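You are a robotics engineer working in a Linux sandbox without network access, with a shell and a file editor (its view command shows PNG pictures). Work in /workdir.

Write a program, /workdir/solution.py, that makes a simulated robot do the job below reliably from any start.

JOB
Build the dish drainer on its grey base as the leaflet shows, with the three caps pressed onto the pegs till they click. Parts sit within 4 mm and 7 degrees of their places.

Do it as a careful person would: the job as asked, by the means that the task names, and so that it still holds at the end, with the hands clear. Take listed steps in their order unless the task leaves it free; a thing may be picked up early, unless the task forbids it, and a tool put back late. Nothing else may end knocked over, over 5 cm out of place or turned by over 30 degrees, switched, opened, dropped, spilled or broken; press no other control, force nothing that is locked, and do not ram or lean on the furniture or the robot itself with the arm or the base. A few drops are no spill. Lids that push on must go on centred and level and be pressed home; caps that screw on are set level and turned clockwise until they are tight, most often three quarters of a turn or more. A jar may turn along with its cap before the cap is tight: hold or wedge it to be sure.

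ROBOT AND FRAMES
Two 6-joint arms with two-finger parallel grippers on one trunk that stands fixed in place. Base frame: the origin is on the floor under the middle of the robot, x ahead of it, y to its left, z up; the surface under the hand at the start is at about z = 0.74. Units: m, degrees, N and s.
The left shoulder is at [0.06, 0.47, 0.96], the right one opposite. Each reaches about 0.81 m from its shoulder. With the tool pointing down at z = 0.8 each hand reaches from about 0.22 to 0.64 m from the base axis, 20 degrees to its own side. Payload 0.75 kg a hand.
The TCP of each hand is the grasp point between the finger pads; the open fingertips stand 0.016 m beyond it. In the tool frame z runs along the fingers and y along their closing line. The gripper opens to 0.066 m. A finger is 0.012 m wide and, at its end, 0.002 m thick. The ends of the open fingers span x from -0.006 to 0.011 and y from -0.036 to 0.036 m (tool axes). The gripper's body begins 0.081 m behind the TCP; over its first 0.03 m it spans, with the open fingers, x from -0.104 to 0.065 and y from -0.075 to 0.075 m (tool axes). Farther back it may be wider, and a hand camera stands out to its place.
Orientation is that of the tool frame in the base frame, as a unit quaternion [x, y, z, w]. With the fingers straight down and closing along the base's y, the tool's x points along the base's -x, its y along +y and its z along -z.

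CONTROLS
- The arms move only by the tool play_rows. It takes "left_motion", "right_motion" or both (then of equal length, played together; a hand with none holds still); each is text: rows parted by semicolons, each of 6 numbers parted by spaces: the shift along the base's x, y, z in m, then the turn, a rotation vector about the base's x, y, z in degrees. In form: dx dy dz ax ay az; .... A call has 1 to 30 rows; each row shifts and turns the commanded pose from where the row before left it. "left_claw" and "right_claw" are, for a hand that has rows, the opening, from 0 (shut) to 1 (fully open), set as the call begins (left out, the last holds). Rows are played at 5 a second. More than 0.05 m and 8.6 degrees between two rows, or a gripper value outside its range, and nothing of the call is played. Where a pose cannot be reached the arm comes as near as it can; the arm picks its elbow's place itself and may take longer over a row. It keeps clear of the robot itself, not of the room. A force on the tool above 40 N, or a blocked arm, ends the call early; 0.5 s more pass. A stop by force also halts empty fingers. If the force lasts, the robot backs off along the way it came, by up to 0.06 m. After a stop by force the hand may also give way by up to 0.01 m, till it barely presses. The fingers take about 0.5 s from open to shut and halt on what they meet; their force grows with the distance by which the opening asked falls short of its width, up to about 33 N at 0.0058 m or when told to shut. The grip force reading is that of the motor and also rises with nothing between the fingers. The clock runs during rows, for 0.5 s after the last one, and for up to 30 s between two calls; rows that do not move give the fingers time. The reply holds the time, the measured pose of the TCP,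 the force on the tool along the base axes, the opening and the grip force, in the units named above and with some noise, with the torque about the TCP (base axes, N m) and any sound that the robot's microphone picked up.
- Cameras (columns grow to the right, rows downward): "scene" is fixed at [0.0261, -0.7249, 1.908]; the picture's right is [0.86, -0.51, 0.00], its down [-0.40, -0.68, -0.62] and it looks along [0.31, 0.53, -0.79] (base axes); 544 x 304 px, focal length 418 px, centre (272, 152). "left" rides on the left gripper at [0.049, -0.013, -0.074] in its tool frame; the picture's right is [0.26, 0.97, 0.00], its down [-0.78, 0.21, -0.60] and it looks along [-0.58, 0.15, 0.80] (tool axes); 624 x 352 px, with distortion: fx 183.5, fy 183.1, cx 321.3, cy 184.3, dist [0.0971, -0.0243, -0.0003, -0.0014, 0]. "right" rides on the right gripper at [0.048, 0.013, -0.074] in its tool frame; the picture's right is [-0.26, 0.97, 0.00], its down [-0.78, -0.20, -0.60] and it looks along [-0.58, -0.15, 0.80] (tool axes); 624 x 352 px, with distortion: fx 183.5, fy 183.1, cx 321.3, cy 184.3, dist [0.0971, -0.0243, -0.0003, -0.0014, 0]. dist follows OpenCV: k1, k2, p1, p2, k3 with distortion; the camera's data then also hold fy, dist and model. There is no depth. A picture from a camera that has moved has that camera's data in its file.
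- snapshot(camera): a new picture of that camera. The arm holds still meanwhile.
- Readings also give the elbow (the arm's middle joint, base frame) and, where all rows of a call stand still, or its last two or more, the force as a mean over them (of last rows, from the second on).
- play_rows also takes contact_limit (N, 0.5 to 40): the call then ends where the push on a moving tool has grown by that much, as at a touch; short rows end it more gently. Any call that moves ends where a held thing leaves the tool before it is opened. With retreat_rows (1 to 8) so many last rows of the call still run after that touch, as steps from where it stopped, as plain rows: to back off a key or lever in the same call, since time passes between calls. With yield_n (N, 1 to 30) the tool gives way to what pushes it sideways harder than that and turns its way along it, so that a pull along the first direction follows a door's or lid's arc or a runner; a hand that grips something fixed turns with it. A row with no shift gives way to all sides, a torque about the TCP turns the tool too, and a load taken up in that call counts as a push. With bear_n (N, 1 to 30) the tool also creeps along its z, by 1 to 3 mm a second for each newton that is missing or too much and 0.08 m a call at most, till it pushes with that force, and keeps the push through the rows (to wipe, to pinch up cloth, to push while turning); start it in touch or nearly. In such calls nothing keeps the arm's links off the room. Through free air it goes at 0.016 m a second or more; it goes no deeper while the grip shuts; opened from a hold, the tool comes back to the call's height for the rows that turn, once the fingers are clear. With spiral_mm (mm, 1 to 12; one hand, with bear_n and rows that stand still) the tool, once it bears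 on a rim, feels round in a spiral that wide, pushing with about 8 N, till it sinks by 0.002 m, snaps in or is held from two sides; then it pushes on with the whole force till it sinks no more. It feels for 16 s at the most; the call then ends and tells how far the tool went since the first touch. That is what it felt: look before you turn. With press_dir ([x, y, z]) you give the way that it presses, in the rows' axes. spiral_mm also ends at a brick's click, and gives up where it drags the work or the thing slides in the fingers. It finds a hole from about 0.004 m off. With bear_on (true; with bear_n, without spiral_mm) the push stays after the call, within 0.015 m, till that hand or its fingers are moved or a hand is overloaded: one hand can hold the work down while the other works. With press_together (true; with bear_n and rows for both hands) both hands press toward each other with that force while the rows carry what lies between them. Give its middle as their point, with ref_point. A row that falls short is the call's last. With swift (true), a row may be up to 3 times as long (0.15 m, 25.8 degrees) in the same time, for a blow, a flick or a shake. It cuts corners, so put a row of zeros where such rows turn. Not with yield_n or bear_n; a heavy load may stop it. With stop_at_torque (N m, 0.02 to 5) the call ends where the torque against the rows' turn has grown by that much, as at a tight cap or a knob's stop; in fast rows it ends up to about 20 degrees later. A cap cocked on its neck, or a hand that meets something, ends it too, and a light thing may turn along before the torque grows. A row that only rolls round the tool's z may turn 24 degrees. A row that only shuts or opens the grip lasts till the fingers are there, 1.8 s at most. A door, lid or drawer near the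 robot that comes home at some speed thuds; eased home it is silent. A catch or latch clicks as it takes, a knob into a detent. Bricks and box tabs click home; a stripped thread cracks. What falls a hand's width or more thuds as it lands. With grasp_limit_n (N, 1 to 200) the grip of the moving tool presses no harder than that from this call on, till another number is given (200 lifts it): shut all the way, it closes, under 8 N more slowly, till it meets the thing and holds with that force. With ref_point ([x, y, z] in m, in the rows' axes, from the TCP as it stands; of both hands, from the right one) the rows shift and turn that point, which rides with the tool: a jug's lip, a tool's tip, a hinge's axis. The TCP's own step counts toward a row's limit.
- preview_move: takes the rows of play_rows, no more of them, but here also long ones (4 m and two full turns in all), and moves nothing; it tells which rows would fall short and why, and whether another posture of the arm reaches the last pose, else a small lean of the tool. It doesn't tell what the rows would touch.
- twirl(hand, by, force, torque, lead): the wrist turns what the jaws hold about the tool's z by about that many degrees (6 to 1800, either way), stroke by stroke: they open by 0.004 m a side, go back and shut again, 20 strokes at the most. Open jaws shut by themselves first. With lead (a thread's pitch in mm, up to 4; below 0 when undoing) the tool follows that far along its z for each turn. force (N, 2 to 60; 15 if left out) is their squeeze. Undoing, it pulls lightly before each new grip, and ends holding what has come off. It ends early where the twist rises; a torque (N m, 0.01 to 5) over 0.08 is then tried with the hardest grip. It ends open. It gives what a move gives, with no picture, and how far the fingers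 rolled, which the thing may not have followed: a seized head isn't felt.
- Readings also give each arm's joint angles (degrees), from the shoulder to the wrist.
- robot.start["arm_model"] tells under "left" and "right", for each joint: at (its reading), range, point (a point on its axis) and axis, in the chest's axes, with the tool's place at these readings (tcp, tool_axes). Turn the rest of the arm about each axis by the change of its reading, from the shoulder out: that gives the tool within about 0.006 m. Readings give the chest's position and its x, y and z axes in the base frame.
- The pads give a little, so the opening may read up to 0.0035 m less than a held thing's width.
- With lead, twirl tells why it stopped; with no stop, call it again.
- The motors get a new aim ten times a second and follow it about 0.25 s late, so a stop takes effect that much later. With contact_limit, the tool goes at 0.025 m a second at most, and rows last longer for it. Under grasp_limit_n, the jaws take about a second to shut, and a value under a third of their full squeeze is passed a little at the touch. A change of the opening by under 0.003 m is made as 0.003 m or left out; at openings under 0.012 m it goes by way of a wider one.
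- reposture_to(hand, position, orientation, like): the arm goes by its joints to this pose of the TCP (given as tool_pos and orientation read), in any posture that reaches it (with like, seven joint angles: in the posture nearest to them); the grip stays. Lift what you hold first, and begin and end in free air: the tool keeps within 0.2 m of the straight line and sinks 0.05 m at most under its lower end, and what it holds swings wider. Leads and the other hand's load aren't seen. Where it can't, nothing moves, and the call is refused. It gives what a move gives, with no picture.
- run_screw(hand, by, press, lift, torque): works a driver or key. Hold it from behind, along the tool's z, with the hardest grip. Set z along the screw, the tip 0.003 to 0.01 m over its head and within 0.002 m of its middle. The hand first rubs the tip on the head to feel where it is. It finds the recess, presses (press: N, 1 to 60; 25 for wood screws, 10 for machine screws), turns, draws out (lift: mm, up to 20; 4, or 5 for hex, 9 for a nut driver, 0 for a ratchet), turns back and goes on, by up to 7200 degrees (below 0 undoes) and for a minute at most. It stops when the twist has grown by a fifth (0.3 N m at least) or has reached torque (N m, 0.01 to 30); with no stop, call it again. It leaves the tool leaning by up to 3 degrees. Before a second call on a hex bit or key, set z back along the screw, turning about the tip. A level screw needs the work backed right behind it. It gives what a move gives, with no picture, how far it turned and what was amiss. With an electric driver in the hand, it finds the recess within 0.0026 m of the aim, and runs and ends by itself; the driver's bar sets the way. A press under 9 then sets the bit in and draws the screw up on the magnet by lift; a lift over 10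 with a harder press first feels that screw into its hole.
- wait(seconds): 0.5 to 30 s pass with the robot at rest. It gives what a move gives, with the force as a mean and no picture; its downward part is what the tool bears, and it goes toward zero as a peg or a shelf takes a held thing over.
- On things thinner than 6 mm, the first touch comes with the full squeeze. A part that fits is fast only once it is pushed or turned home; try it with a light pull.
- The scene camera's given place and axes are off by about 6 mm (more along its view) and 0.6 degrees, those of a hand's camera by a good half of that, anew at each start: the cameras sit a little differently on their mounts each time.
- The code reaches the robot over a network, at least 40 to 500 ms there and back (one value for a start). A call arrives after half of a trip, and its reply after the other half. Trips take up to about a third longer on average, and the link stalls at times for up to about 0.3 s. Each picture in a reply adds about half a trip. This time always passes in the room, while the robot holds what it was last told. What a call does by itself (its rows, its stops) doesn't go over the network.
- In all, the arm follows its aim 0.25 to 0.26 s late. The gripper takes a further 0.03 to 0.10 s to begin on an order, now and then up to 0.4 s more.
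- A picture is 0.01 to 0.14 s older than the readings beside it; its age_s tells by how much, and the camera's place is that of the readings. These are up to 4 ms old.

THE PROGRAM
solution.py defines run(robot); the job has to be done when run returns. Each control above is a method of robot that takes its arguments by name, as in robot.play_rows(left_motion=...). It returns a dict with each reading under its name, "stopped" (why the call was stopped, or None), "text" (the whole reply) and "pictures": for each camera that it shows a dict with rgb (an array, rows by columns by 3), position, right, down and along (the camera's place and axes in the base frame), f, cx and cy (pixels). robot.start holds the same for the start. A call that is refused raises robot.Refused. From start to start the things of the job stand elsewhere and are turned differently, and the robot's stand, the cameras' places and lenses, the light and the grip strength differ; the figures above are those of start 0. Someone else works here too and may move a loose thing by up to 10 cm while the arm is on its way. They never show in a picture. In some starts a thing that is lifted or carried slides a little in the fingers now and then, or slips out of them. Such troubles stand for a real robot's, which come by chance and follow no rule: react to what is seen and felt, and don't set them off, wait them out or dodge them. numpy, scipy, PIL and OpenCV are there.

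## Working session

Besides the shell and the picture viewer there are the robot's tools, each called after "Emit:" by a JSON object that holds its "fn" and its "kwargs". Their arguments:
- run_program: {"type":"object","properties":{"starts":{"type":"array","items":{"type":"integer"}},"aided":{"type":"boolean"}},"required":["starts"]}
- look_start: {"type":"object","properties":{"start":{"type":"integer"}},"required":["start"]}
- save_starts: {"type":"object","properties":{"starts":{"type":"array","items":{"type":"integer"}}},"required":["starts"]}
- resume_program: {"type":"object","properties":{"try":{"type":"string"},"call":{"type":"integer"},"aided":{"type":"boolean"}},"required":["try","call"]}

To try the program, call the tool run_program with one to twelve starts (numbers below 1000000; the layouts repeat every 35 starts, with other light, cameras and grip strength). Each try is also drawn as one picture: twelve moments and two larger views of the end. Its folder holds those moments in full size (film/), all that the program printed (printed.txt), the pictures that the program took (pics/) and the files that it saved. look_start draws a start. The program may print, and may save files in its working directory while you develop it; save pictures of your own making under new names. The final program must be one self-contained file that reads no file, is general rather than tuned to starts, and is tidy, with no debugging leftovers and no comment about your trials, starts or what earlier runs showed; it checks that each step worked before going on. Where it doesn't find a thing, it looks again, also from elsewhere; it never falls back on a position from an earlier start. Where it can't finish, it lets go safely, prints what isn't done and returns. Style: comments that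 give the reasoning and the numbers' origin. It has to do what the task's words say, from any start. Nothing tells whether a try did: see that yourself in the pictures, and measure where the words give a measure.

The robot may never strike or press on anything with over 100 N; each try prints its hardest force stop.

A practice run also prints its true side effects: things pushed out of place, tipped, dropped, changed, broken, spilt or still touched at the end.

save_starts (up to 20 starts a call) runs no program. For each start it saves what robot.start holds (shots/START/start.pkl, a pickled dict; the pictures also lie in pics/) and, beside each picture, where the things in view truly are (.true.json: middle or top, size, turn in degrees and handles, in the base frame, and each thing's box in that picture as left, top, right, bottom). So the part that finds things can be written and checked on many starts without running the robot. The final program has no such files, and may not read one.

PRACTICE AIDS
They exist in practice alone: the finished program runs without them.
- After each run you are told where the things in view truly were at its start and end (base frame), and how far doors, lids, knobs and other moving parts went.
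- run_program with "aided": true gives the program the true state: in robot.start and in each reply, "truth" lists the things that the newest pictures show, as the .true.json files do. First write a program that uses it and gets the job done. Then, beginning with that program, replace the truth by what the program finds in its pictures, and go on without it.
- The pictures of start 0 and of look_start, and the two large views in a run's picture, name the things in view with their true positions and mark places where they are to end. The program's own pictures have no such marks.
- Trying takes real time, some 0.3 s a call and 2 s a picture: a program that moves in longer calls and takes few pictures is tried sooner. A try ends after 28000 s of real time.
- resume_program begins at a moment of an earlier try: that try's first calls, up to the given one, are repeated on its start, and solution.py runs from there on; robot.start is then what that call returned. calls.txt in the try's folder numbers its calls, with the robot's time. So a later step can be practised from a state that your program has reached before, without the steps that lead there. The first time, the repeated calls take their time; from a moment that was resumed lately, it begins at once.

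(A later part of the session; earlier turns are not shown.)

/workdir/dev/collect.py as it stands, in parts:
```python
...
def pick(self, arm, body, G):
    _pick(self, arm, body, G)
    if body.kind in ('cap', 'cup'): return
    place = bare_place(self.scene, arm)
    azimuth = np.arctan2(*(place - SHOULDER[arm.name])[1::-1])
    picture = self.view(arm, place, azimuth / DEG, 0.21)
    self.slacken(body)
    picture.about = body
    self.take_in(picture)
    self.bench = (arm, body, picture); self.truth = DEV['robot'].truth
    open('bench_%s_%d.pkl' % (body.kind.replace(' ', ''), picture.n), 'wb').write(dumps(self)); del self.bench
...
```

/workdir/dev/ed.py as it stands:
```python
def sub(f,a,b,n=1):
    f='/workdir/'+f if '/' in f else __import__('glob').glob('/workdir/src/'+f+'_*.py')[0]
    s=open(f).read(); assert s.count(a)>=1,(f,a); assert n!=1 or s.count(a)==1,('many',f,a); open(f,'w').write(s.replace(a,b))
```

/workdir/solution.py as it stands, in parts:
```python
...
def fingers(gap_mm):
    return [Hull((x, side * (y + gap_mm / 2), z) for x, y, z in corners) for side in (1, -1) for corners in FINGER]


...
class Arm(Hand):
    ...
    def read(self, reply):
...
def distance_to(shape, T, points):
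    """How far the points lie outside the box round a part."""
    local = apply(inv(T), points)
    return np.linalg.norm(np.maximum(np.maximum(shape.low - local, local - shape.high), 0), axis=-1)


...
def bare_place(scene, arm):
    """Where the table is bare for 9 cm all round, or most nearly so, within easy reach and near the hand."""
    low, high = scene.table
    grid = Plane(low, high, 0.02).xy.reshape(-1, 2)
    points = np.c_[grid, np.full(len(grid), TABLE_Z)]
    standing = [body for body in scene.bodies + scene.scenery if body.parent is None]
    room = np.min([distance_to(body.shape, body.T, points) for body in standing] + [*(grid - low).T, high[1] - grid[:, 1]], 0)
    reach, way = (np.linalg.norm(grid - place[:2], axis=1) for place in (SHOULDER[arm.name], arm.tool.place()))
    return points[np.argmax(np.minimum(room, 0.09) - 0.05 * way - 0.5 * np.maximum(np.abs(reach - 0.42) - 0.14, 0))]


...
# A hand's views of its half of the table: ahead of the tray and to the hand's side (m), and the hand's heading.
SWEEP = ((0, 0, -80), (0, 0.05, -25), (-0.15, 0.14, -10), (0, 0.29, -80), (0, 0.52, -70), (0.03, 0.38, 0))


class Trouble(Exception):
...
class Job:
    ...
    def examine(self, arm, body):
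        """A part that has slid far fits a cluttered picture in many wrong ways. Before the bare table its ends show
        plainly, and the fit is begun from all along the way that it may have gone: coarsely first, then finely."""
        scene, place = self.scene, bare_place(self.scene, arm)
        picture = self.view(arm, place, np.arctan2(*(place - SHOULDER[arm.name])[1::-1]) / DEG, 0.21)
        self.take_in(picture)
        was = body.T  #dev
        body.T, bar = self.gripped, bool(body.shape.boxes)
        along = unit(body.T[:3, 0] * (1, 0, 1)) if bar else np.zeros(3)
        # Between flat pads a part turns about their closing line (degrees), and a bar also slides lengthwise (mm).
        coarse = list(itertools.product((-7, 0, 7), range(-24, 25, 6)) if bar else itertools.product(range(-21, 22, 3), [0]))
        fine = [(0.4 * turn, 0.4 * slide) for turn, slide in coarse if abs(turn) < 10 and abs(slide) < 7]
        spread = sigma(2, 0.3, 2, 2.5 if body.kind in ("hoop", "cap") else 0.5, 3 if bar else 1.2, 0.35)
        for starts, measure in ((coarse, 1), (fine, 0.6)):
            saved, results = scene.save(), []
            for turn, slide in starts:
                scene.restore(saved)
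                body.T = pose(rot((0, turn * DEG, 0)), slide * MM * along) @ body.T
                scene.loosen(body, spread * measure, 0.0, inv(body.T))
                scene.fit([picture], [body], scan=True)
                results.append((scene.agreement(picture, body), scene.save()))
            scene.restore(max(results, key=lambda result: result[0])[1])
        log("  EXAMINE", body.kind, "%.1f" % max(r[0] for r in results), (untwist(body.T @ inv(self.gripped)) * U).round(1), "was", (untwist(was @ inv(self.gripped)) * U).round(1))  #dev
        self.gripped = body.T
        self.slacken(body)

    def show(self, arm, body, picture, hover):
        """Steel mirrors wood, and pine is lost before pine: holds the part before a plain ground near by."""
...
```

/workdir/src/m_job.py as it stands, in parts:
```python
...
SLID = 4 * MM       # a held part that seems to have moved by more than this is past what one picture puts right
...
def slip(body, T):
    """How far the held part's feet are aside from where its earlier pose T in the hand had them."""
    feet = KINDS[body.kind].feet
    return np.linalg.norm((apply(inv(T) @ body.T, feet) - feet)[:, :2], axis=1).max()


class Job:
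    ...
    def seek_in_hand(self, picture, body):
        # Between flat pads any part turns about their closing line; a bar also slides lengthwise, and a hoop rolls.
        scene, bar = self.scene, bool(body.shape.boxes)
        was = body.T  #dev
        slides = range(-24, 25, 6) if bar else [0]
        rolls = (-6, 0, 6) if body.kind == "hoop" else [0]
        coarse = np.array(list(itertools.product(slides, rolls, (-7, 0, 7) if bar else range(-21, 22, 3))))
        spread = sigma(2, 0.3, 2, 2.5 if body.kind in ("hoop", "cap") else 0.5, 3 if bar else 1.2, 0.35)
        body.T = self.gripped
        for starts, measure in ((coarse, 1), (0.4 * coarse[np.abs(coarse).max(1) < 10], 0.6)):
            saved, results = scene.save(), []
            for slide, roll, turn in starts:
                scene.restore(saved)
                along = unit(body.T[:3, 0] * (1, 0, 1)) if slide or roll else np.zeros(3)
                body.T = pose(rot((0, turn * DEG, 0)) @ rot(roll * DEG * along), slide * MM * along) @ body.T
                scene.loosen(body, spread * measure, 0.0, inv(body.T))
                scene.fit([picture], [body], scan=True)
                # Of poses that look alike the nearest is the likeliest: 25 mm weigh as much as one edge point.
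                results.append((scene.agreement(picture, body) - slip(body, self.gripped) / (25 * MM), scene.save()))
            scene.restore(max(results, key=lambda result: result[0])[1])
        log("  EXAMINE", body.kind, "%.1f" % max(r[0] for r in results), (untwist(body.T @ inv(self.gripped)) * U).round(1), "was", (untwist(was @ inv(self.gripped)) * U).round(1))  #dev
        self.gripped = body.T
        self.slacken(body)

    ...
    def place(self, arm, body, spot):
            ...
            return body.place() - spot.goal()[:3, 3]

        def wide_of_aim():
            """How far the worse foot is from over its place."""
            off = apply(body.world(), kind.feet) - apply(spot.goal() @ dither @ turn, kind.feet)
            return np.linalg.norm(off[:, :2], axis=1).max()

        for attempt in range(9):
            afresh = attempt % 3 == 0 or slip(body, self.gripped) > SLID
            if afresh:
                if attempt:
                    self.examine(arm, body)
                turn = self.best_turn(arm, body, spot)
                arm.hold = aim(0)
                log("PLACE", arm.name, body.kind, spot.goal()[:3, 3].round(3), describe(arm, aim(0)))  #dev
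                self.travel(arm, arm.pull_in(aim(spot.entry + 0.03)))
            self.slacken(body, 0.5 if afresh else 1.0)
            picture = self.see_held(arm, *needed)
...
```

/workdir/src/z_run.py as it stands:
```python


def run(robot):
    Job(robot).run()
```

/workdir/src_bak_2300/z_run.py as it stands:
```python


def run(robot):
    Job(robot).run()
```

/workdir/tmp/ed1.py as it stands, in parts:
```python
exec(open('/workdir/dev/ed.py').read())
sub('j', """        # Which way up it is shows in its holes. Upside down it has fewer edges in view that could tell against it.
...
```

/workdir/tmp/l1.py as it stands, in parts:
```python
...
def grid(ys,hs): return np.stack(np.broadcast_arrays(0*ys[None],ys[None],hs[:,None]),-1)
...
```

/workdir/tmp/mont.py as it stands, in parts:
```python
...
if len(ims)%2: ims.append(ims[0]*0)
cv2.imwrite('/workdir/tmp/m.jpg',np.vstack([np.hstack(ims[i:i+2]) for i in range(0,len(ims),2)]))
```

```bash
cd /workdir; export OMP_NUM_THREADS=1; python3 - <<'EOF'
exec(open('/workdir/dev/ed.py').read())
sub('m','''        """A part that has slid far fits a cluttered picture in many wrong ways. Before the bare table its ends show
        plainly, and the fit is begun from all along the ways that it may have gone: coarsely first, then finely."""
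''','''        """A part that has slid far fits a cluttered picture in many wrong ways; before the bare table its ends show."""
''')
sub('m','''        # Between flat pads any part turns about their closing line; a bar also slides lengthwise, and a hoop rolls.
''','''        """Begins the fit from all along the ways that the part may have gone, coarsely first and then finely. Between
        flat pads any part turns about their closing line; a bar also slides lengthwise, and a hoop rolls (mm, degrees)."""
''')
sub('m','''SWEEP = ((0, 0, -80), (0, 0.05, -25), (-0.15, 0.14, -10), (0, 0.29, -80), (0, 0.52, -70), (0.03, 0.38, 0))

SLID''','''SWEEP = ((0, 0, -80), (0, 0.05, -25), (-0.15, 0.14, -10), (0, 0.29, -80), (0, 0.52, -70), (0.03, 0.38, 0))
SLID''')
sub('m','''            afresh = attempt % 3 == 0 or slip(body, self.gripped) > SLID
''','''            # Three misses in a row also cast doubt on how the part lies in the fingers.
            afresh = attempt % 3 == 0 or slip(body, self.gripped) > SLID
''')
EOF
cat dev/final.py dev/lint.py | head -70; python3 dev/final.py; python3 dev/lint.py; wc solution.py; sed -n 1,40p solution.py; grep -n -i -E "trial|start [0-9]|earlier run|debug|log\(|#dev|open\(|pickle" solution.py
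```

```text
import glob,re
src=''.join(open(f).read() for f in sorted(glob.glob('/workdir/src/[a-y]_*.py'))+['/workdir/src/z_run.py'])
src='\n'.join(l for l in src.split('\n') if not l.rstrip().endswith('#dev'))
src=re.sub(r'\n{4,}','\n\n\n',src)
open('/workdir/solution.py','w').write(src); compile(src,'solution.py','exec'); print(len(src.splitlines()),'lines')
import ast,re,collections
src=open('/workdir/solution.py').read(); tree=ast.parse(src)
loads=collections.Counter(); attrs=collections.Counter()
for n in ast.walk(tree):
    if isinstance(n,ast.Name) and isinstance(n.ctx,ast.Load): loads[n.id]+=1
    if isinstance(n,ast.Attribute) and isinstance(n.ctx,ast.Load): attrs[n.attr]+=1
for n in ast.walk(tree):
    if isinstance(n,(ast.FunctionDef,ast.ClassDef)) and not loads[n.name] and not attrs[n.name] and not n.name.startswith('__'): print('unused def',n.name,n.lineno)
    if isinstance(n,ast.Attribute) and isinstance(n.ctx,ast.Store) and not attrs[n.attr]: print('unused attr',n.attr,n.lineno)
for n in tree.body:
    if isinstance(n,ast.Assign):
        for m in ast.walk(n):
            if isinstance(m,ast.Name) and isinstance(m.ctx,ast.Store) and not loads[m.id] and m.id!='_': print('unused global',m.id,m.lineno)
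    if isinstance(n,(ast.Import,ast.ImportFrom)):
        for a in n.names:
            if not loads[a.asname or a.name]: print('unused import',a.name)
import builtins
glob={m.id for n in tree.body if not isinstance(n,(ast.FunctionDef,ast.ClassDef)) for m in ast.walk(n) if isinstance(m,ast.Name) and isinstance(m.ctx,ast.Store)}|{n.name for n in tree.body if isinstance(n,(ast.FunctionDef,ast.ClassDef))}|{a.asname or a.name for n in tree.body if isinstance(n,(ast.Import,ast.ImportFrom)) for a in n.names}|set(dir(builtins))
tops=[f for n in tree.body for f in ([n] if isinstance(n,ast.FunctionDef) else n.body if isinstance(n,ast.ClassDef) else []) if isinstance(f,ast.FunctionDef)]
for f in tops:
    L={m.id for m in ast.walk(f) if isinstance(m,ast.Name) and isinstance(m.ctx,ast.Load)}
    S={m.id for m in ast.walk(f) if isinstance(m,ast.Name) and isinstance(m.ctx,ast.Store)}
    A={m.arg for m in ast.walk(f) if isinstance(m,ast.arg)}
    D={m.name for m in ast.walk(f) if isinstance(m,(ast.FunctionDef,ast.ExceptHandler))}
    for x in (S|A)-L-{'_','self'}: print('unused local',f.name,x)
    for x in L-S-A-D-glob: print('UNDEFINED',f.name,x)
L=src.split('\n'); print(len(L),'lines;',{w:sum(len(l)>w for l in L) for w in (120,125,130,135,140)})
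2911 lines
unused local examine scene
2912 lines; {120: 40, 125: 1, 130: 0, 135: 0, 140: 0}
  2911  20422 156372 solution.py
"""Builds the dish drainer: bearers, rails, hoops, pegs, caps and cup, in the leaflet's order.

The parts fit within a millimetre, while the arms' readings are off by several and their joints are soft. So the
program keeps one estimate of all the parts and of both arms' errors, and improves it with every picture from the
hands' cameras by fitting the parts' edges. Each pick and each seating is steered by that estimate and then looked at.
What is not where it should be is searched for, and the job goes on from what is found.
"""
import contextlib
import functools
import itertools

import cv2
import numpy as np
from scipy import ndimage
from scipy.optimize import linear_sum_assignment
from scipy.spatial import ConvexHull
from scipy.spatial.transform import Rotation

MM = 0.001
DEG = np.pi / 180
UP = np.array([0.0, 0.0, 1.0])
HANDS = ("left", "right")


# ----------------------------------------------------------------------------
# Poses are 4 x 4 matrices; a twist is (shift, rotation vector).
# ----------------------------------------------------------------------------
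def pose(R=None, t=(0, 0, 0)):
    T = np.eye(4)
    if R is not None:
        T[:3, :3] = R
    T[:3, 3] = t
    return T


def shift(x=0.0, y=0.0, z=0.0):
    return pose(None, (x, y, z))


def rot(vector):
407:        log = np.log(self.smooth + 6)
```

```bash
cd /workdir; export OMP_NUM_THREADS=1; python3 - <<'EOF'
exec(open('/workdir/dev/ed.py').read())
sub('m','''        scene, place = self.scene, bare_place(self.scene, arm)
''','''        place = bare_place(self.scene, arm)
''')
sub('k','''    room = np.min([distance_to(body.shape, body.T, points) for body in standing] + [*(grid - low).T, high[1] - grid[:, 1]], 0)
''','''    to_edges = [*(grid - low).T, high[1] - grid[:, 1]]
    room = np.min([distance_to(body.shape, body.T, points) for body in standing] + to_edges, 0)
''')
EOF
python3 dev/final.py; python3 dev/lint.py; awk 'length>125' solution.py; cp solution.py tmp/final_0300.py; cp -r src src_bak_0300
```

```text
2912 lines
2913 lines; {120: 39, 125: 0, 130: 0, 135: 0, 140: 0}
```

View /workdir/runs/046_start153/film.png

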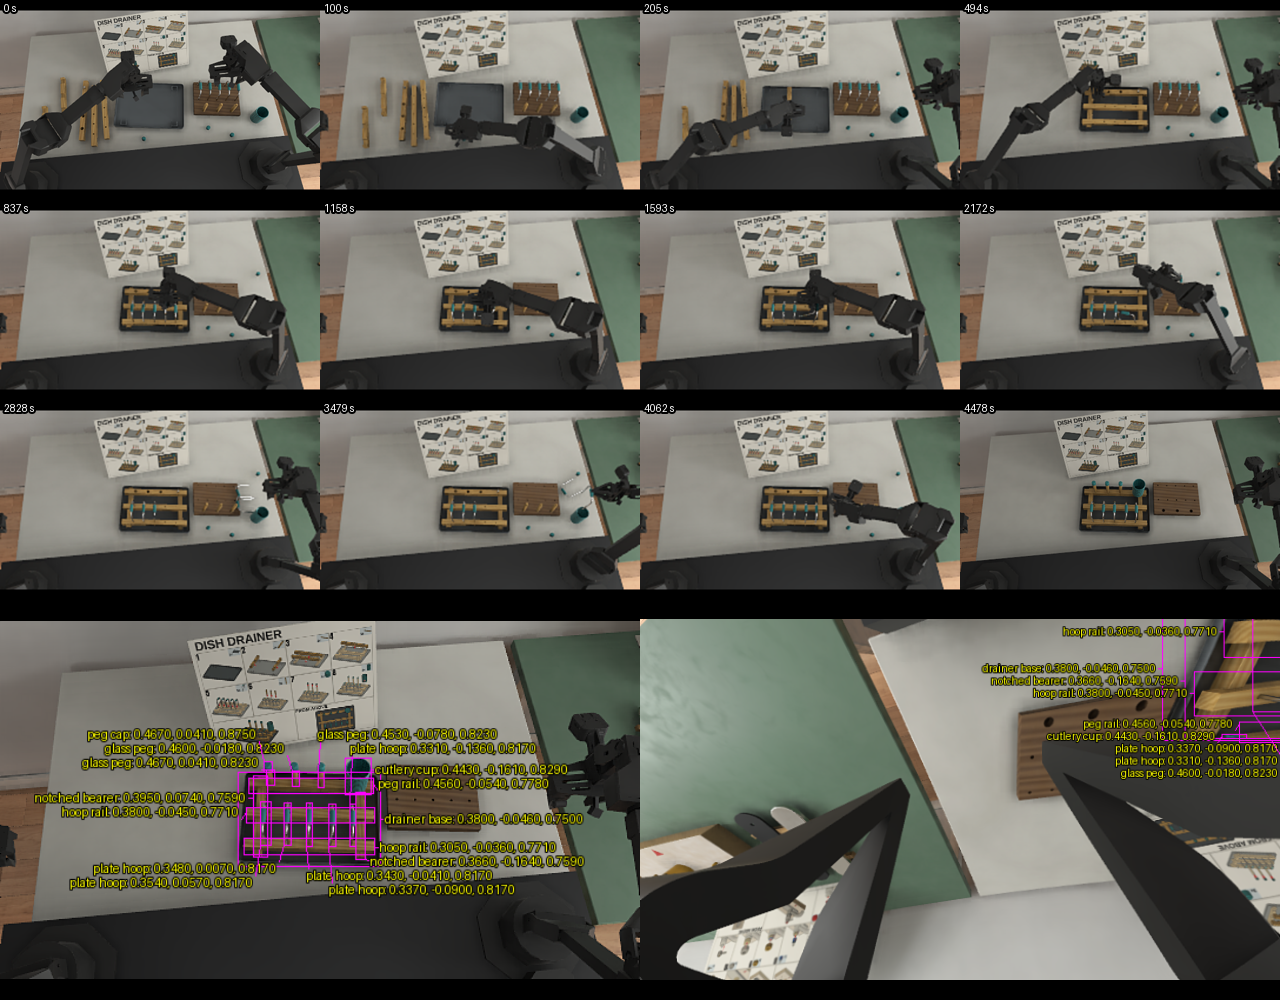

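Emit:
{"fn": "run_program", "kwargs": {"starts": [162,163,164,165,166,167,168,169,170,171], "aided": false}}

```text
start 162: the program ran to its end; ended at 1210 s after 964 calls; force stops 0; side effects: none; picture: runs/047_start162/film.png
truly, at the start (base frame, m): drainer base middle [0.412, -0.081, 0.75], turned -89.0 degrees; notched bearer middle [0.482, 0.33, 0.753], turned -85.0 degrees; notched bearer middle [0.326, 0.381, 0.753], turned -92.0 degrees; hoop rail middle [0.425, 0.141, 0.754], turned 1.0 degrees; hoop rail middle [0.407, 0.233, 0.754], turned -166.0 degrees; peg rail middle [0.443, 0.442, 0.761], turned 175.0 degrees; plate hoop middle [0.564, -0.326, 0.794], turned -95.0 degrees; plate hoop middle [0.56, -0.37, 0.794], turned -95.0 degrees; plate hoop middle [0.556, -0.413, 0.794], turned -95.0 degrees; plate hoop middle [0.552, -0.457, 0.794], turned -95.0 degrees; plate hoop middle [0.548, -0.501, 0.794], turned -95.0 degrees; glass peg middle [0.469, -0.339, 0.8], turned -95.0 degrees; glass peg middle [0.463, -0.405, 0.8], turned -95.0 degrees; glass peg middle [0.457, -0.471, 0.8], turned -95.0 degrees; cutlery cup middle [0.37, -0.374, 0.785], turned -41.0 degrees; peg cap middle [0.354, -0.446, 0.749], turned -142.0 degrees
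truly, at the end (base frame, m): drainer base middle [0.387, -0.061, 0.75], turned -89.0 degrees; notched bearer middle [0.385, 0.059, 0.759], turned -89.0 degrees; notched bearer middle [0.388, -0.181, 0.759], turned 91.0 degrees; hoop rail middle [0.387, -0.061, 0.771], turned -89.0 degrees; hoop rail middle [0.311, -0.062, 0.771], turned 91.0 degrees; peg rail middle [0.463, -0.06, 0.778], turned -89.0 degrees; plate hoop middle [0.347, 0.035, 0.817], turned -89.0 degrees; plate hoop middle [0.349, -0.014, 0.817], turned -89.0 degrees; plate hoop middle [0.35, -0.156, 0.817], turned -89.0 degrees; plate hoop middle [0.349, -0.062, 0.817], turned -89.0 degrees; plate hoop middle [0.35, -0.109, 0.817], turned -89.0 degrees; glass peg middle [0.462, -0.024, 0.823], turned 46.0 degrees; glass peg middle [0.463, -0.084, 0.823], turned -15.0 degrees; glass peg middle [0.461, 0.036, 0.823], turned -135.0 degrees; cutlery cup middle [0.465, -0.168, 0.829], turned 170.0 degrees; peg cap middle [0.462, -0.024, 0.875], turned 161.0 degrees
Trouble: the peg does not get over its place
Trouble: the peg does not go in
The drainer is built.

start 163: the program ran to its end; ended at 1637 s after 1062 calls; force stops 0; side effects: none; picture: runs/047_start163/film.png
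truly, at the start (base frame, m): drainer base middle [0.623, 0.098, 0.75], turned -90.0 degrees; notched bearer middle [0.57, 0.505, 0.753], turned -90.0 degrees; notched bearer middle [0.599, 0.553, 0.753], turned 92.0 degrees; hoop rail middle [0.621, 0.33, 0.754], turned 1.0 degrees; hoop rail middle [0.439, 0.142, 0.754], turned -92.0 degrees; peg rail middle [0.576, 0.435, 0.761], turned 10.0 degrees; plate hoop middle [0.642, -0.114, 0.794], turned -90.0 degrees; plate hoop middle [0.642, -0.158, 0.794], turned -90.0 degrees; plate hoop middle [0.642, -0.202, 0.794], turned -90.0 degrees; plate hoop middle [0.642, -0.246, 0.794], turned -90.0 degrees; plate hoop middle [0.642, -0.29, 0.794], turned -90.0 degrees; glass peg middle [0.549, -0.136, 0.8], turned -90.0 degrees; glass peg middle [0.549, -0.202, 0.8], turned -90.0 degrees; glass peg middle [0.549, -0.268, 0.8], turned -90.0 degrees; cutlery cup middle [0.427, -0.205, 0.785], turned 96.0 degrees; peg cap middle [0.47, -0.094, 0.749], turned -17.0 degrees
truly, at the end (base frame, m): drainer base middle [0.49, 0.125, 0.75], turned -90.0 degrees; notched bearer middle [0.49, 0.245, 0.759], turned -90.0 degrees; notched bearer middle [0.49, 0.005, 0.759], turned 90.0 degrees; hoop rail middle [0.49, 0.125, 0.771], turned -90.0 degrees; hoop rail middle [0.414, 0.124, 0.771], turned -90.0 degrees; peg rail middle [0.566, 0.124, 0.778], turned -90.0 degrees; plate hoop middle [0.452, 0.029, 0.817], turned -90.0 degrees; plate hoop middle [0.452, 0.077, 0.817], turned -90.0 degrees; plate hoop middle [0.452, 0.124, 0.817], turned -90.0 degrees; plate hoop middle [0.452, 0.218, 0.817], turned -90.0 degrees; plate hoop middle [0.452, 0.173, 0.817], turned -90.0 degrees; glass peg middle [0.567, 0.22, 0.823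], turned -45.0 degrees; glass peg middle [0.566, 0.1, 0.823], turned 15.0 degrees; glass peg middle [0.566, 0.16, 0.823], turned -46.0 degrees; cutlery cup middle [0.566, 0.016, 0.829], turned -159.0 degrees; peg cap middle [0.566, 0.16, 0.875], turned 32.0 degrees
Trouble: the cap is not where it was
The drainer is built.

start 164: the program ran to its end; ended at 963 s after 802 calls; force stops 0; side effects: none; picture: runs/047_start164/film.png
truly, at the start (base frame, m): drainer base middle [0.539, -0.064, 0.75], turned -88.0 degrees; notched bearer middle [0.485, 0.434, 0.753], turned 66.0 degrees; notched bearer middle [0.592, 0.335, 0.753], turned -100.0 degrees; hoop rail middle [0.553, 0.146, 0.754], turned 1.0 degrees; hoop rail middle [0.525, 0.2, 0.754], turned 4.0 degrees; peg rail middle [0.521, 0.273, 0.761], turned -2.0 degrees; plate hoop middle [0.646, -0.335, 0.794], turned -114.0 degrees; plate hoop middle [0.629, -0.375, 0.794], turned -114.0 degrees; plate hoop middle [0.611, -0.415, 0.794], turned -114.0 degrees; plate hoop middle [0.593, -0.455, 0.794], turned -114.0 degrees; plate hoop middle [0.575, -0.496, 0.794], turned -114.0 degrees; glass peg middle [0.552, -0.317, 0.8], turned -114.0 degrees; glass peg middle [0.526, -0.377, 0.8], turned -114.0 degrees; glass peg middle [0.499, -0.438, 0.8], turned -114.0 degrees; cutlery cup middle [0.367, -0.289, 0.785], turned 68.0 degrees; peg cap middle [0.426, -0.401, 0.749], turned -95.0 degrees
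truly, at the end (base frame, m): drainer base middle [0.447, -0.07, 0.75], turned -89.0 degrees; notched bearer middle [0.446, 0.05, 0.759], turned -89.0 degrees; notched bearer middle [0.45, -0.19, 0.759], turned -89.0 degrees; hoop rail middle [0.448, -0.071, 0.771], turned -89.0 degrees; hoop rail middle [0.372, -0.072, 0.771], turned -89.0 degrees; peg rail middle [0.524, -0.069, 0.778], turned -89.0 degrees; plate hoop middle [0.412, -0.166, 0.817], turned -89.0 degrees; plate hoop middle [0.408, 0.026, 0.817], turned -89.0 degrees; plate hoop middle [0.409, -0.021, 0.817], turned -89.0 degrees; plate hoop middle [0.41, -0.072, 0.817], turned -89.0 degrees; plate hoop middle [0.411, -0.119, 0.817], turned -89.0 degrees; glass peg middle [0.522, 0.028, 0.823], turned -149.0 degrees; glass peg middle [0.524, -0.093, 0.823], turned -164.0 degrees; glass peg middle [0.523, -0.033, 0.823], turned -134.0 degrees; cutlery cup middle [0.526, -0.177, 0.829], turned -6.0 degrees; peg cap middle [0.523, -0.033, 0.875], turned -140.0 degrees
The drainer is built.

start 165: the program ran to its end; ended at 1451 s after 1051 calls; force stops 0; side effects: none; picture: runs/047_start165/film.png
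truly, at the start (base frame, m): drainer base middle [0.559, 0.135, 0.75], turned -86.0 degrees; notched bearer middle [0.486, 0.505, 0.753], turned -85.0 degrees; notched bearer middle [0.534, 0.619, 0.753], turned -111.0 degrees; hoop rail middle [0.538, 0.342, 0.754], turned -2.0 degrees; hoop rail middle [0.566, 0.391, 0.754], turned -2.0 degrees; peg rail middle [0.626, 0.443, 0.761], turned 0.0 degrees; plate hoop middle [0.614, -0.09, 0.794], turned -89.0 degrees; plate hoop middle [0.615, -0.134, 0.794], turned -89.0 degrees; plate hoop middle [0.616, -0.178, 0.794], turned -89.0 degrees; plate hoop middle [0.617, -0.222, 0.794], turned -89.0 degrees; plate hoop middle [0.618, -0.266, 0.794], turned -89.0 degrees; glass peg middle [0.521, -0.114, 0.8], turned -89.0 degrees; glass peg middle [0.523, -0.18, 0.8], turned -89.0 degrees; glass peg middle [0.525, -0.246, 0.8], turned -89.0 degrees; cutlery cup middle [0.448, -0.352, 0.785], turned 79.0 degrees; peg cap middle [0.379, 0.184, 0.749], turned -4.0 degrees
truly, at the end (base frame, m): drainer base middle [0.453, 0.115, 0.75], turned -85.0 degrees; notched bearer middle [0.444, 0.235, 0.759], turned -85.0 degrees; notched bearer middle [0.463, -0.005, 0.759], turned -85.0 degrees; hoop rail middle [0.378, 0.109, 0.771], turned -86.0 degrees; hoop rail middle [0.453, 0.115, 0.771], turned -86.0 degrees; peg rail middle [0.529, 0.121, 0.778], turned -85.0 degrees; plate hoop middle [0.423, 0.018, 0.817], turned -85.0 degrees; plate hoop middle [0.419, 0.065, 0.817], turned -85.0 degrees; plate hoop middle [0.416, 0.112, 0.817], turned -85.0 degrees; plate hoop middle [0.408, 0.208, 0.817], turned -85.0 degrees; plate hoop middle [0.412, 0.158, 0.817], turned -85.0 degrees; glass peg middle [0.526, 0.157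, 0.823], turned -24.0 degrees; glass peg middle [0.521, 0.216, 0.823], turned -58.0 degrees; glass peg middle [0.531, 0.097, 0.823], turned -10.0 degrees; cutlery cup middle [0.538, 0.013, 0.829], turned 39.0 degrees; peg cap middle [0.526, 0.157, 0.875], turned -3.0 degrees
The drainer is built.

start 166: the program ran to its end; ended at 925 s after 765 calls; force stops 0; side effects: none; picture: runs/047_start166/film.png
truly, at the start (base frame, m): drainer base middle [0.417, 0.069, 0.75], turned -4.0 degrees; notched bearer middle [0.483, 0.249, 0.753], turned -90.0 degrees; notched bearer middle [0.42, 0.588, 0.753], turned -128.0 degrees; hoop rail middle [0.416, 0.295, 0.754], turned 1.0 degrees; hoop rail middle [0.425, 0.35, 0.754], turned -2.0 degrees; peg rail middle [0.448, 0.398, 0.761], turned -1.0 degrees; plate hoop middle [0.512, -0.131, 0.794], turned -91.0 degrees; plate hoop middle [0.511, -0.175, 0.794], turned -91.0 degrees; plate hoop middle [0.51, -0.219, 0.794], turned -91.0 degrees; plate hoop middle [0.509, -0.263, 0.794], turned -91.0 degrees; plate hoop middle [0.508, -0.307, 0.794], turned -91.0 degrees; glass peg middle [0.418, -0.151, 0.8], turned -91.0 degrees; glass peg middle [0.417, -0.217, 0.8], turned -91.0 degrees; glass peg middle [0.416, -0.283, 0.8], turned -91.0 degrees; cutlery cup middle [0.264, -0.215, 0.785], turned -25.0 degrees; peg cap middle [0.357, -0.097, 0.749], turned 123.0 degrees
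truly, at the end (base frame, m): drainer base middle [0.396, 0.044, 0.75], turned -5.0 degrees; notched bearer middle [0.277, 0.054, 0.759], turned 175.0 degrees; notched bearer middle [0.516, 0.034, 0.759], turned -5.0 degrees; hoop rail middle [0.397, 0.044, 0.771], turned -5.0 degrees; hoop rail middle [0.403, 0.119, 0.771], turned -5.0 degrees; peg rail middle [0.39, -0.032, 0.778], turned 175.0 degrees; plate hoop middle [0.494, 0.073, 0.817], turned -5.0 degrees; plate hoop middle [0.306, 0.089, 0.817], turned -5.0 degrees; plate hoop middle [0.449, 0.078, 0.817], turned -5.0 degrees; plate hoop middle [0.402, 0.081, 0.817], turned -5.0 degrees; plate hoop middle [0.35, 0.085, 0.817], turned -5.0 degrees; glass peg middle [0.486, -0.04, 0.823], turned -39.0 degrees; glass peg middle [0.366, -0.03, 0.823], turned -123.0 degrees; glass peg middle [0.426, -0.035, 0.823], turned -104.0 degrees; cutlery cup middle [0.282, -0.023, 0.829], turned -29.0 degrees; peg cap middle [0.486, -0.04, 0.875], turned 30.0 degrees
The drainer is built.

start 167: the program ran to its end; ended at 1355 s after 954 calls; force stops 0; side effects: none; picture: runs/047_start167/film.png
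truly, at the start (base frame, m): drainer base middle [0.444, 0.142, 0.75], turned -88.0 degrees; notched bearer middle [0.37, 0.648, 0.753], turned 75.0 degrees; notched bearer middle [0.429, 0.583, 0.753], turned -91.0 degrees; hoop rail middle [0.425, 0.34, 0.754], turned 0.0 degrees; hoop rail middle [0.425, 0.416, 0.754], turned 0.0 degrees; peg rail middle [0.495, 0.499, 0.761], turned -175.0 degrees; plate hoop middle [0.477, -0.092, 0.794], turned -93.0 degrees; plate hoop middle [0.474, -0.136, 0.794], turned -93.0 degrees; plate hoop middle [0.471, -0.18, 0.794], turned -93.0 degrees; plate hoop middle [0.469, -0.224, 0.794], turned -93.0 degrees; plate hoop middle [0.466, -0.268, 0.794], turned -93.0 degrees; glass peg middle [0.383, -0.109, 0.8], turned -93.0 degrees; glass peg middle [0.379, -0.175, 0.8], turned -93.0 degrees; glass peg middle [0.375, -0.24, 0.8], turned -93.0 degrees; cutlery cup middle [0.352, -0.372, 0.785], turned 88.0 degrees; peg cap middle [0.266, 0.042, 0.749], turned -87.0 degrees
truly, at the end (base frame, m): drainer base middle [0.368, 0.12, 0.75], turned -87.0 degrees; notched bearer middle [0.363, 0.239, 0.759], turned 93.0 degrees; notched bearer middle [0.374, -0.001, 0.759], turned 93.0 degrees; hoop rail middle [0.293, 0.116, 0.771], turned -87.0 degrees; hoop rail middle [0.369, 0.12, 0.771], turned -87.0 degrees; peg rail middle [0.445, 0.122, 0.778], turned -87.0 degrees; plate hoop middle [0.328, 0.165, 0.817], turned 93.0 degrees; plate hoop middle [0.326, 0.214, 0.817], turned -87.0 degrees; plate hoop middle [0.332, 0.07, 0.817], turned -87.0 degrees; plate hoop middle [0.335, 0.022, 0.817], turned -87.0 degrees; plate hoop middle [0.331, 0.118, 0.817], turned -87.0 degrees; glass peg middle [0.44, 0.219, 0.823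], turned -117.0 degrees; glass peg middle [0.443, 0.158, 0.823], turned -118.0 degrees; glass peg middle [0.446, 0.099, 0.823], turned -146.0 degrees; cutlery cup middle [0.45, 0.015, 0.829], turned 45.0 degrees; peg cap middle [0.446, 0.099, 0.875], turned -140.0 degrees
Trouble: the bearer is not where it was
The drainer is built.

start 168: the program ran to its end; ended at 1005 s after 799 calls; force stops 0; side effects: none; picture: runs/047_start168/film.png
truly, at the start (base frame, m): drainer base middle [0.414, -0.009, 0.75], turned -6.0 degrees; notched bearer middle [0.447, 0.517, 0.753], turned 103.0 degrees; notched bearer middle [0.32, 0.412, 0.753], turned 79.0 degrees; hoop rail middle [0.444, 0.168, 0.754], turned -4.0 degrees; hoop rail middle [0.407, 0.234, 0.754], turned 5.0 degrees; peg rail middle [0.476, 0.319, 0.761], turned 7.0 degrees; plate hoop middle [0.563, -0.224, 0.794], turned -100.0 degrees; plate hoop middle [0.555, -0.267, 0.794], turned -100.0 degrees; plate hoop middle [0.548, -0.31, 0.794], turned -100.0 degrees; plate hoop middle [0.54, -0.353, 0.794], turned -100.0 degrees; plate hoop middle [0.532, -0.397, 0.794], turned -100.0 degrees; glass peg middle [0.468, -0.229, 0.8], turned -100.0 degrees; glass peg middle [0.456, -0.294, 0.8], turned -100.0 degrees; glass peg middle [0.445, -0.359, 0.8], turned -100.0 degrees; cutlery cup middle [0.312, -0.366, 0.785], turned -32.0 degrees; peg cap middle [0.278, -0.227, 0.749], turned 164.0 degrees
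truly, at the end (base frame, m): drainer base middle [0.396, -0.033, 0.75], turned -6.0 degrees; notched bearer middle [0.516, -0.044, 0.759], turned -6.0 degrees; notched bearer middle [0.277, -0.021, 0.759], turned 174.0 degrees; hoop rail middle [0.397, -0.033, 0.771], turned -6.0 degrees; hoop rail middle [0.404, 0.043, 0.771], turned -5.0 degrees; peg rail middle [0.39, -0.109, 0.778], turned 175.0 degrees; plate hoop middle [0.305, 0.015, 0.817], turned -6.0 degrees; plate hoop middle [0.353, 0.01, 0.817], turned -6.0 degrees; plate hoop middle [0.402, 0.005, 0.817], turned -6.0 degrees; plate hoop middle [0.496, -0.004, 0.817], turned -6.0 degrees; plate hoop middle [0.448, 0.001, 0.817], turned -6.0 degrees; glass peg middle [0.485, -0.118, 0.823], turned -156.0 degrees; glass peg middle [0.366, -0.106, 0.823], turned -140.0 degrees; glass peg middle [0.425, -0.112, 0.823], turned -110.0 degrees; cutlery cup middle [0.283, -0.098, 0.829], turned -97.0 degrees; peg cap middle [0.425, -0.112, 0.875], turned 68.0 degrees
The drainer is built.

start 169: the program ran to its end; ended at 967 s after 782 calls; force stops 0; side effects: none; picture: runs/047_start169/film.png
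truly, at the start (base frame, m): drainer base middle [0.429, 0.061, 0.75], turned 89.0 degrees; notched bearer middle [0.356, 0.584, 0.753], turned -85.0 degrees; notched bearer middle [0.367, 0.515, 0.753], turned -83.0 degrees; hoop rail middle [0.417, 0.303, 0.754], turned -2.0 degrees; hoop rail middle [0.409, 0.359, 0.754], turned -1.0 degrees; peg rail middle [0.437, 0.448, 0.761], turned -4.0 degrees; plate hoop middle [0.535, -0.179, 0.794], turned -92.0 degrees; plate hoop middle [0.534, -0.223, 0.794], turned -92.0 degrees; plate hoop middle [0.532, -0.267, 0.794], turned -92.0 degrees; plate hoop middle [0.53, -0.311, 0.794], turned -92.0 degrees; plate hoop middle [0.528, -0.355, 0.794], turned -92.0 degrees; glass peg middle [0.442, -0.198, 0.8], turned -92.0 degrees; glass peg middle [0.439, -0.264, 0.8], turned -92.0 degrees; glass peg middle [0.436, -0.329, 0.8], turned -92.0 degrees; cutlery cup middle [0.339, -0.377, 0.785], turned 9.0 degrees; peg cap middle [0.358, -0.216, 0.749], turned -19.0 degrees
truly, at the end (base frame, m): drainer base middle [0.392, 0.042, 0.75], turned 90.0 degrees; notched bearer middle [0.392, -0.078, 0.759], turned 90.0 degrees; notched bearer middle [0.393, 0.161, 0.759], turned -90.0 degrees; hoop rail middle [0.392, 0.042, 0.771], turned -90.0 degrees; hoop rail middle [0.316, 0.042, 0.771], turned -90.0 degrees; peg rail middle [0.468, 0.041, 0.778], turned -90.0 degrees; plate hoop middle [0.355, 0.042, 0.817], turned -90.0 degrees; plate hoop middle [0.354, -0.005, 0.817], turned -90.0 degrees; plate hoop middle [0.355, -0.056, 0.817], turned -90.0 degrees; plate hoop middle [0.355, 0.09, 0.817], turned -90.0 degrees; plate hoop middle [0.354, 0.14, 0.817], turned -90.0 degrees; glass peg middle [0.468, 0.137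, 0.823], turned 27.0 degrees; glass peg middle [0.468, 0.077, 0.823], turned 16.0 degrees; glass peg middle [0.468, 0.017, 0.823], turned -1.0 degrees; cutlery cup middle [0.468, -0.067, 0.829], turned 113.0 degrees; peg cap middle [0.468, 0.137, 0.875], turned -49.0 degrees
The drainer is built.

start 170: the program ran to its end; ended at 1310 s after 908 calls; force stops 0; side effects: none; picture: runs/047_start170/film.png
truly, at the start (base frame, m): drainer base middle [0.543, 0.126, 0.75], turned -84.0 degrees; notched bearer middle [0.491, 0.503, 0.753], turned 90.0 degrees; notched bearer middle [0.643, 0.563, 0.753], turned 79.0 degrees; hoop rail middle [0.512, 0.335, 0.754], turned -2.0 degrees; hoop rail middle [0.493, 0.407, 0.754], turned -1.0 degrees; peg rail middle [0.525, 0.45, 0.761], turned 0.0 degrees; plate hoop middle [0.652, -0.109, 0.794], turned -91.0 degrees; plate hoop middle [0.652, -0.153, 0.794], turned -91.0 degrees; plate hoop middle [0.651, -0.197, 0.794], turned -91.0 degrees; plate hoop middle [0.651, -0.241, 0.794], turned -91.0 degrees; plate hoop middle [0.65, -0.285, 0.794], turned -91.0 degrees; glass peg middle [0.559, -0.13, 0.8], turned -91.0 degrees; glass peg middle [0.558, -0.196, 0.8], turned -91.0 degrees; glass peg middle [0.557, -0.262, 0.8], turned -91.0 degrees; cutlery cup middle [0.441, -0.405, 0.785], turned 150.0 degrees; peg cap middle [0.373, 0.176, 0.749], turned 127.0 degrees
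truly, at the end (base frame, m): drainer base middle [0.456, 0.105, 0.75], turned -83.0 degrees; notched bearer middle [0.443, 0.224, 0.759], turned 97.0 degrees; notched bearer middle [0.47, -0.015, 0.759], turned 97.0 degrees; hoop rail middle [0.457, 0.104, 0.771], turned -83.0 degrees; hoop rail middle [0.381, 0.096, 0.771], turned -83.0 degrees; peg rail middle [0.532, 0.114, 0.778], turned -83.0 degrees; plate hoop middle [0.425, 0.052, 0.817], turned -84.0 degrees; plate hoop middle [0.43, 0.003, 0.817], turned -84.0 degrees; plate hoop middle [0.419, 0.1, 0.817], turned -83.0 degrees; plate hoop middle [0.414, 0.149, 0.817], turned -84.0 degrees; plate hoop middle [0.409, 0.196, 0.817], turned -84.0 degrees; glass peg middle [0.535, 0.09, 0.823], turned -23.0 degrees; glass peg middle [0.528, 0.15, 0.823], turned -128.0 degrees; glass peg middle [0.521, 0.209, 0.823], turned -99.0 degrees; cutlery cup middle [0.545, 0.006, 0.829], turned -114.0 degrees; peg cap middle [0.528, 0.15, 0.875], turned -64.0 degrees
The drainer is built.

start 171: the program ran to its end; ended at 1360 s after 946 calls; force stops 0; side effects: none; picture: runs/047_start171/film.png
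truly, at the start (base frame, m): drainer base middle [0.528, -0.016, 0.75], turned 89.0 degrees; notched bearer middle [0.46, 0.351, 0.753], turned -91.0 degrees; notched bearer middle [0.668, 0.481, 0.753], turned -154.0 degrees; hoop rail middle [0.503, 0.196, 0.754], turned 4.0 degrees; hoop rail middle [0.529, 0.246, 0.754], turned 0.0 degrees; peg rail middle [0.51, 0.309, 0.761], turned 1.0 degrees; plate hoop middle [0.61, -0.247, 0.794], turned -90.0 degrees; plate hoop middle [0.61, -0.291, 0.794], turned -90.0 degrees; plate hoop middle [0.61, -0.335, 0.794], turned -90.0 degrees; plate hoop middle [0.61, -0.379, 0.794], turned -90.0 degrees; plate hoop middle [0.61, -0.423, 0.794], turned -90.0 degrees; glass peg middle [0.517, -0.269, 0.8], turned -90.0 degrees; glass peg middle [0.517, -0.335, 0.8], turned -90.0 degrees; glass peg middle [0.517, -0.401, 0.8], turned -90.0 degrees; cutlery cup middle [0.582, -0.508, 0.785], turned 170.0 degrees; peg cap middle [0.361, -0.344, 0.749], turned 59.0 degrees
truly, at the end (base frame, m): drainer base middle [0.441, -0.046, 0.75], turned 88.0 degrees; notched bearer middle [0.437, -0.166, 0.759], turned 88.0 degrees; notched bearer middle [0.445, 0.074, 0.759], turned -92.0 degrees; hoop rail middle [0.441, -0.046, 0.771], turned -92.0 degrees; hoop rail middle [0.365, -0.043, 0.771], turned -92.0 degrees; peg rail middle [0.517, -0.048, 0.778], turned -92.0 degrees; plate hoop middle [0.402, -0.093, 0.817], turned -92.0 degrees; plate hoop middle [0.4, -0.141, 0.817], turned -92.0 degrees; plate hoop middle [0.404, -0.045, 0.817], turned -92.0 degrees; plate hoop middle [0.405, 0.003, 0.817], turned -92.0 degrees; plate hoop middle [0.407, 0.051, 0.817], turned -92.0 degrees; glass peg middle [0.52, 0.048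, 0.823], turned 43.0 degrees; glass peg middle [0.518, -0.012, 0.823], turned 12.0 degrees; glass peg middle [0.516, -0.072, 0.823], turned 11.0 degrees; cutlery cup middle [0.514, -0.156, 0.829], turned -161.0 degrees; peg cap middle [0.52, 0.048, 0.875], turned 178.0 degrees
Trouble: the hand does not get to the bearer
Trouble: no room to set the cap as it is held
The drainer is built.
```

```bash
cd /workdir; ls runs/047_start162 runs/047_start162/film; sed -n '1,3p' runs/047_start162/calls.txt | cut -c1-200; grep -c -i snap runs/047_start162/calls.txt; grep -i -v snapshot runs/047_start162/calls.txt | grep -i -c -E "snap|heard"; cat > tmp/j47.py <<'EOF'
import numpy as np
# true end positions (mm) and headings from the reply: base, 2 bearers, 2 hoop rails, peg rail, 5 hoops, 3 pegs, cup, cap
D={162:"387 -61 -89;385 59 -89;388 -181 91;387 -61 -89;311 -62 91;463 -60 -89;347 35 -89;349 -14 -89;350 -156 -89;349 -62 -89;350 -109 -89;462 -24;463 -84;461 36;465 -168;462 -24",
163:"490 125 -90;490 245 -90;490 5 90;490 125 -90;414 124 -90;566 124 -90;452 29 -90;452 77 -90;452 124 -90;452 218 -90;452 173 -90;567 220;566 100;566 160;566 16;566 160",
164:"447 -70 -89;446 50 -89;450 -190 -89;448 -71 -89;372 -72 -89;524 -69 -89;412 -166 -89;408 26 -89;409 -21 -89;410 -72 -89;411 -119 -89;522 28;524 -93;523 -33;526 -177;523 -33",
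165:"453 115 -85;444 235 -85;463 -5 -85;378 109 -86;453 115 -86;529 121 -85;423 18 -85;419 65 -85;416 112 -85;408 208 -85;412 158 -85;526 157;521 216;531 97;538 13;526 157",
166:"396 44 -5;277 54 175;516 34 -5;397 44 -5;403 119 -5;390 -32 175;494 73 -5;306 89 -5;449 78 -5;402 81 -5;350 85 -5;486 -40;366 -30;426 -35;282 -23;486 -40",
167:"368 120 -87;363 239 93;374 -1 93;293 116 -87;369 120 -87;445 122 -87;328 165 93;326 214 -87;332 70 -87;335 22 -87;331 118 -87;440 219;443 158;446 99;450 15;446 99",
168:"396 -33 -6;516 -44 -6;277 -21 174;397 -33 -6;404 43 -5;390 -109 175;305 15 -6;353 10 -6;402 5 -6;496 -4 -6;448 1 -6;485 -118;366 -106;425 -112;283 -98;425 -112",
169:"392 42 90;392 -78 90;393 161 -90;392 42 -90;316 42 -90;468 41 -90;355 42 -90;354 -5 -90;355 -56 -90;355 90 -90;354 140 -90;468 137;468 77;468 17;468 -67;468 137",
170:"456 105 -83;443 224 97;470 -15 97;457 104 -83;381 96 -83;532 114 -83;425 52 -84;430 3 -84;419 100 -83;414 149 -84;409 196 -84;535 90;528 150;521 209;545 6;528 150",
171:"441 -46 88;437 -166 88;445 74 -92;441 -46 -92;365 -43 -92;517 -48 -92;402 -93 -92;400 -141 -92;404 -45 -92;405 3 -92;407 51 -92;520 48;518 -12;516 -72;514 -156;520 48"}
pegs=[(x,76) for x in(-96,-36,24)]
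S=[[(-120,0),(120,0)]]*2+[[(0,-76),(0,0)]]*2+[[(0,76)]]+[[(48*i,-38) for i in range(-2,3)]]*5+[pegs]*3+[[(108,76)],pegs]
N='bb'+'rrR'+'h'*5+'ppp'+'Cc'
for s,t in D.items():
    P=[np.array(p.split(),float) for p in t.split(';')]; b=P[0]; d=P[1][:2]-P[2][:2]; out=[]
    line=np.degrees(np.arctan2(d[1],d[0])); yaw=b[2]+np.clip((line-b[2]+90)%180-90,-.5,.5)
    for a in np.radians([yaw,yaw+180]):
        R=np.array([[np.cos(a),np.sin(a)],[-np.sin(a),np.cos(a)]])
        out.append([min(np.linalg.norm(R@(p[:2]-b[:2])-q) for q in seats) for p,seats in zip(P[1:],S)])
    e=min(out,key=sum); turn=max(abs((p[2]-b[2]+90)%180-90) for p in P[1:] if len(p)>2)
    print(s,'worst %.1f mm (%s), turn %.0f deg |'%(max(e),N[int(np.argmax(e))],turn),' '.join('%s%.1f'%x for x in zip(N,e)))
EOF
python3 tmp/j47.py
```

```text
runs/047_start162:
calls.txt
film
film.png
pics
printed.txt
solution.py

runs/047_start162/film:
00_0s.png
01_33s.png
02_98s.png
03_142s.png
04_204s.png
05_283s.png
06_438s.png
07_600s.png
08_778s.png
09_910s.png
10_1064s.png
11_1210s.png
1 1.6 s play_rows
2 5.0 s play_rows
3 6.2 s play_rows
231
0
162 worst 1.5 mm (h), turn 0 deg | b0.5 b0.5 r0.0 r0.1 R0.1 h0.9 h0.8 h1.5 h0.5 h0.6 p0.5 p0.3 p0.8 C0.7 c0.5
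163 worst 3.0 mm (h), turn 0 deg | b0.0 b0.0 r0.0 r1.0 R1.0 h0.0 h0.0 h1.0 h3.0 h0.0 p1.4 p1.0 p1.0 C1.0 c1.0
164 worst 1.8 mm (h), turn 0 deg | b1.0 b1.0 r1.4 r1.2 R1.0 h1.5 h0.9 h1.8 h1.7 h1.3 p1.0 p0.7 p0.7 C1.2 c0.7
165 worst 2.0 mm (h), turn 1 deg | b0.6 b0.6 r0.8 r0.0 R0.2 h1.7 h0.9 h0.9 h0.5 h2.0 p0.1 p0.7 p0.4 C0.8 c0.1
166 worst 3.0 mm (h), turn 0 deg | b0.6 b0.4 r1.0 r1.0 R0.4 h1.2 h2.6 h2.0 h3.0 h1.6 p0.7 p0.4 p0.5 C0.3 c0.7
167 worst 1.8 mm (R), turn 0 deg | b1.0 b1.2 r1.1 r1.0 R1.8 h1.2 h0.4 h0.4 h0.7 h1.0 p0.6 p1.6 p1.1 C1.3 c1.1
168 worst 2.4 mm (h), turn 1 deg | b0.7 b0.7 r1.0 r0.8 R1.3 h1.3 h1.3 h2.4 h0.9 h1.0 p0.7 p1.2 p0.5 C1.8 c0.5
169 worst 2.6 mm (h), turn 0 deg | b0.5 b1.1 r0.0 r0.3 R0.7 h1.0 h0.9 h2.6 h0.8 h1.9 p0.8 p0.7 p0.7 C0.8 c0.8
170 worst 2.5 mm (h), turn 1 deg | b0.6 b0.9 r1.4 r0.6 R0.6 h1.7 h2.5 h1.0 h1.3 h1.6 p0.8 p0.8 p0.4 C1.3 c0.8
171 worst 1.0 mm (h), turn 0 deg | b0.1 b0.1 r0.0 r0.5 R0.5 h0.6 h0.4 h1.0 h0.4 h0.8 p0.6 p0.6 p0.5 C0.8 c0.6
```

```bash
cd /workdir; ls runs/047_start162/pics | tail -8; cat > tmp/e47.py <<'EOF'
import cv2,glob,numpy as np,json
B={162:(387,-61),163:(490,125),164:(447,-70),165:(453,115),166:(396,44),167:(368,120),168:(396,-33),169:(392,42),170:(456,105),171:(441,-46)}
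ims=[]
for s,b in B.items():
    f=sorted(glob.glob(f'/workdir/runs/047_start{s}/film/*.png'))[-1]; im=cv2.imread(f)
    c=json.load(open(f'/workdir/runs/047_start{s}/pics/000_scene.json')) if glob.glob(f'/workdir/runs/047_start{s}/pics/000_scene.json') else json.load(open('/workdir/start0/pics/000_scene.json'))
    d=np.array([b[0]/1000,b[1]/1000,.8])-c['position']; k=im.shape[1]/544
    u=(c['cx']+c['f']*(d@c['right'])/(d@c['along']))*k; v=(c['cy']+c['f']*(d@c['down'])/(d@c['along']))*k
    r=int(62*k); crop=cv2.getRectSubPix(im,(2*r,2*r),(float(u),float(v)))
    crop=cv2.resize(crop,(390,390),interpolation=cv2.INTER_CUBIC); cv2.putText(crop,str(s),(5,22),0,.7,(0,255,255),2); ims.append(crop)
print(im.shape); cv2.imwrite('/workdir/tmp/m.jpg',np.vstack([np.hstack(ims[:5]),np.hstack(ims[5:])]),[1,92])
EOF
python3 tmp/e47.py
```

```text
986_right.json
986_right.png
988_right.json
988_right.png
995_right.json
995_right.png
999_right.json
999_right.png
(400, 640, 3)
```

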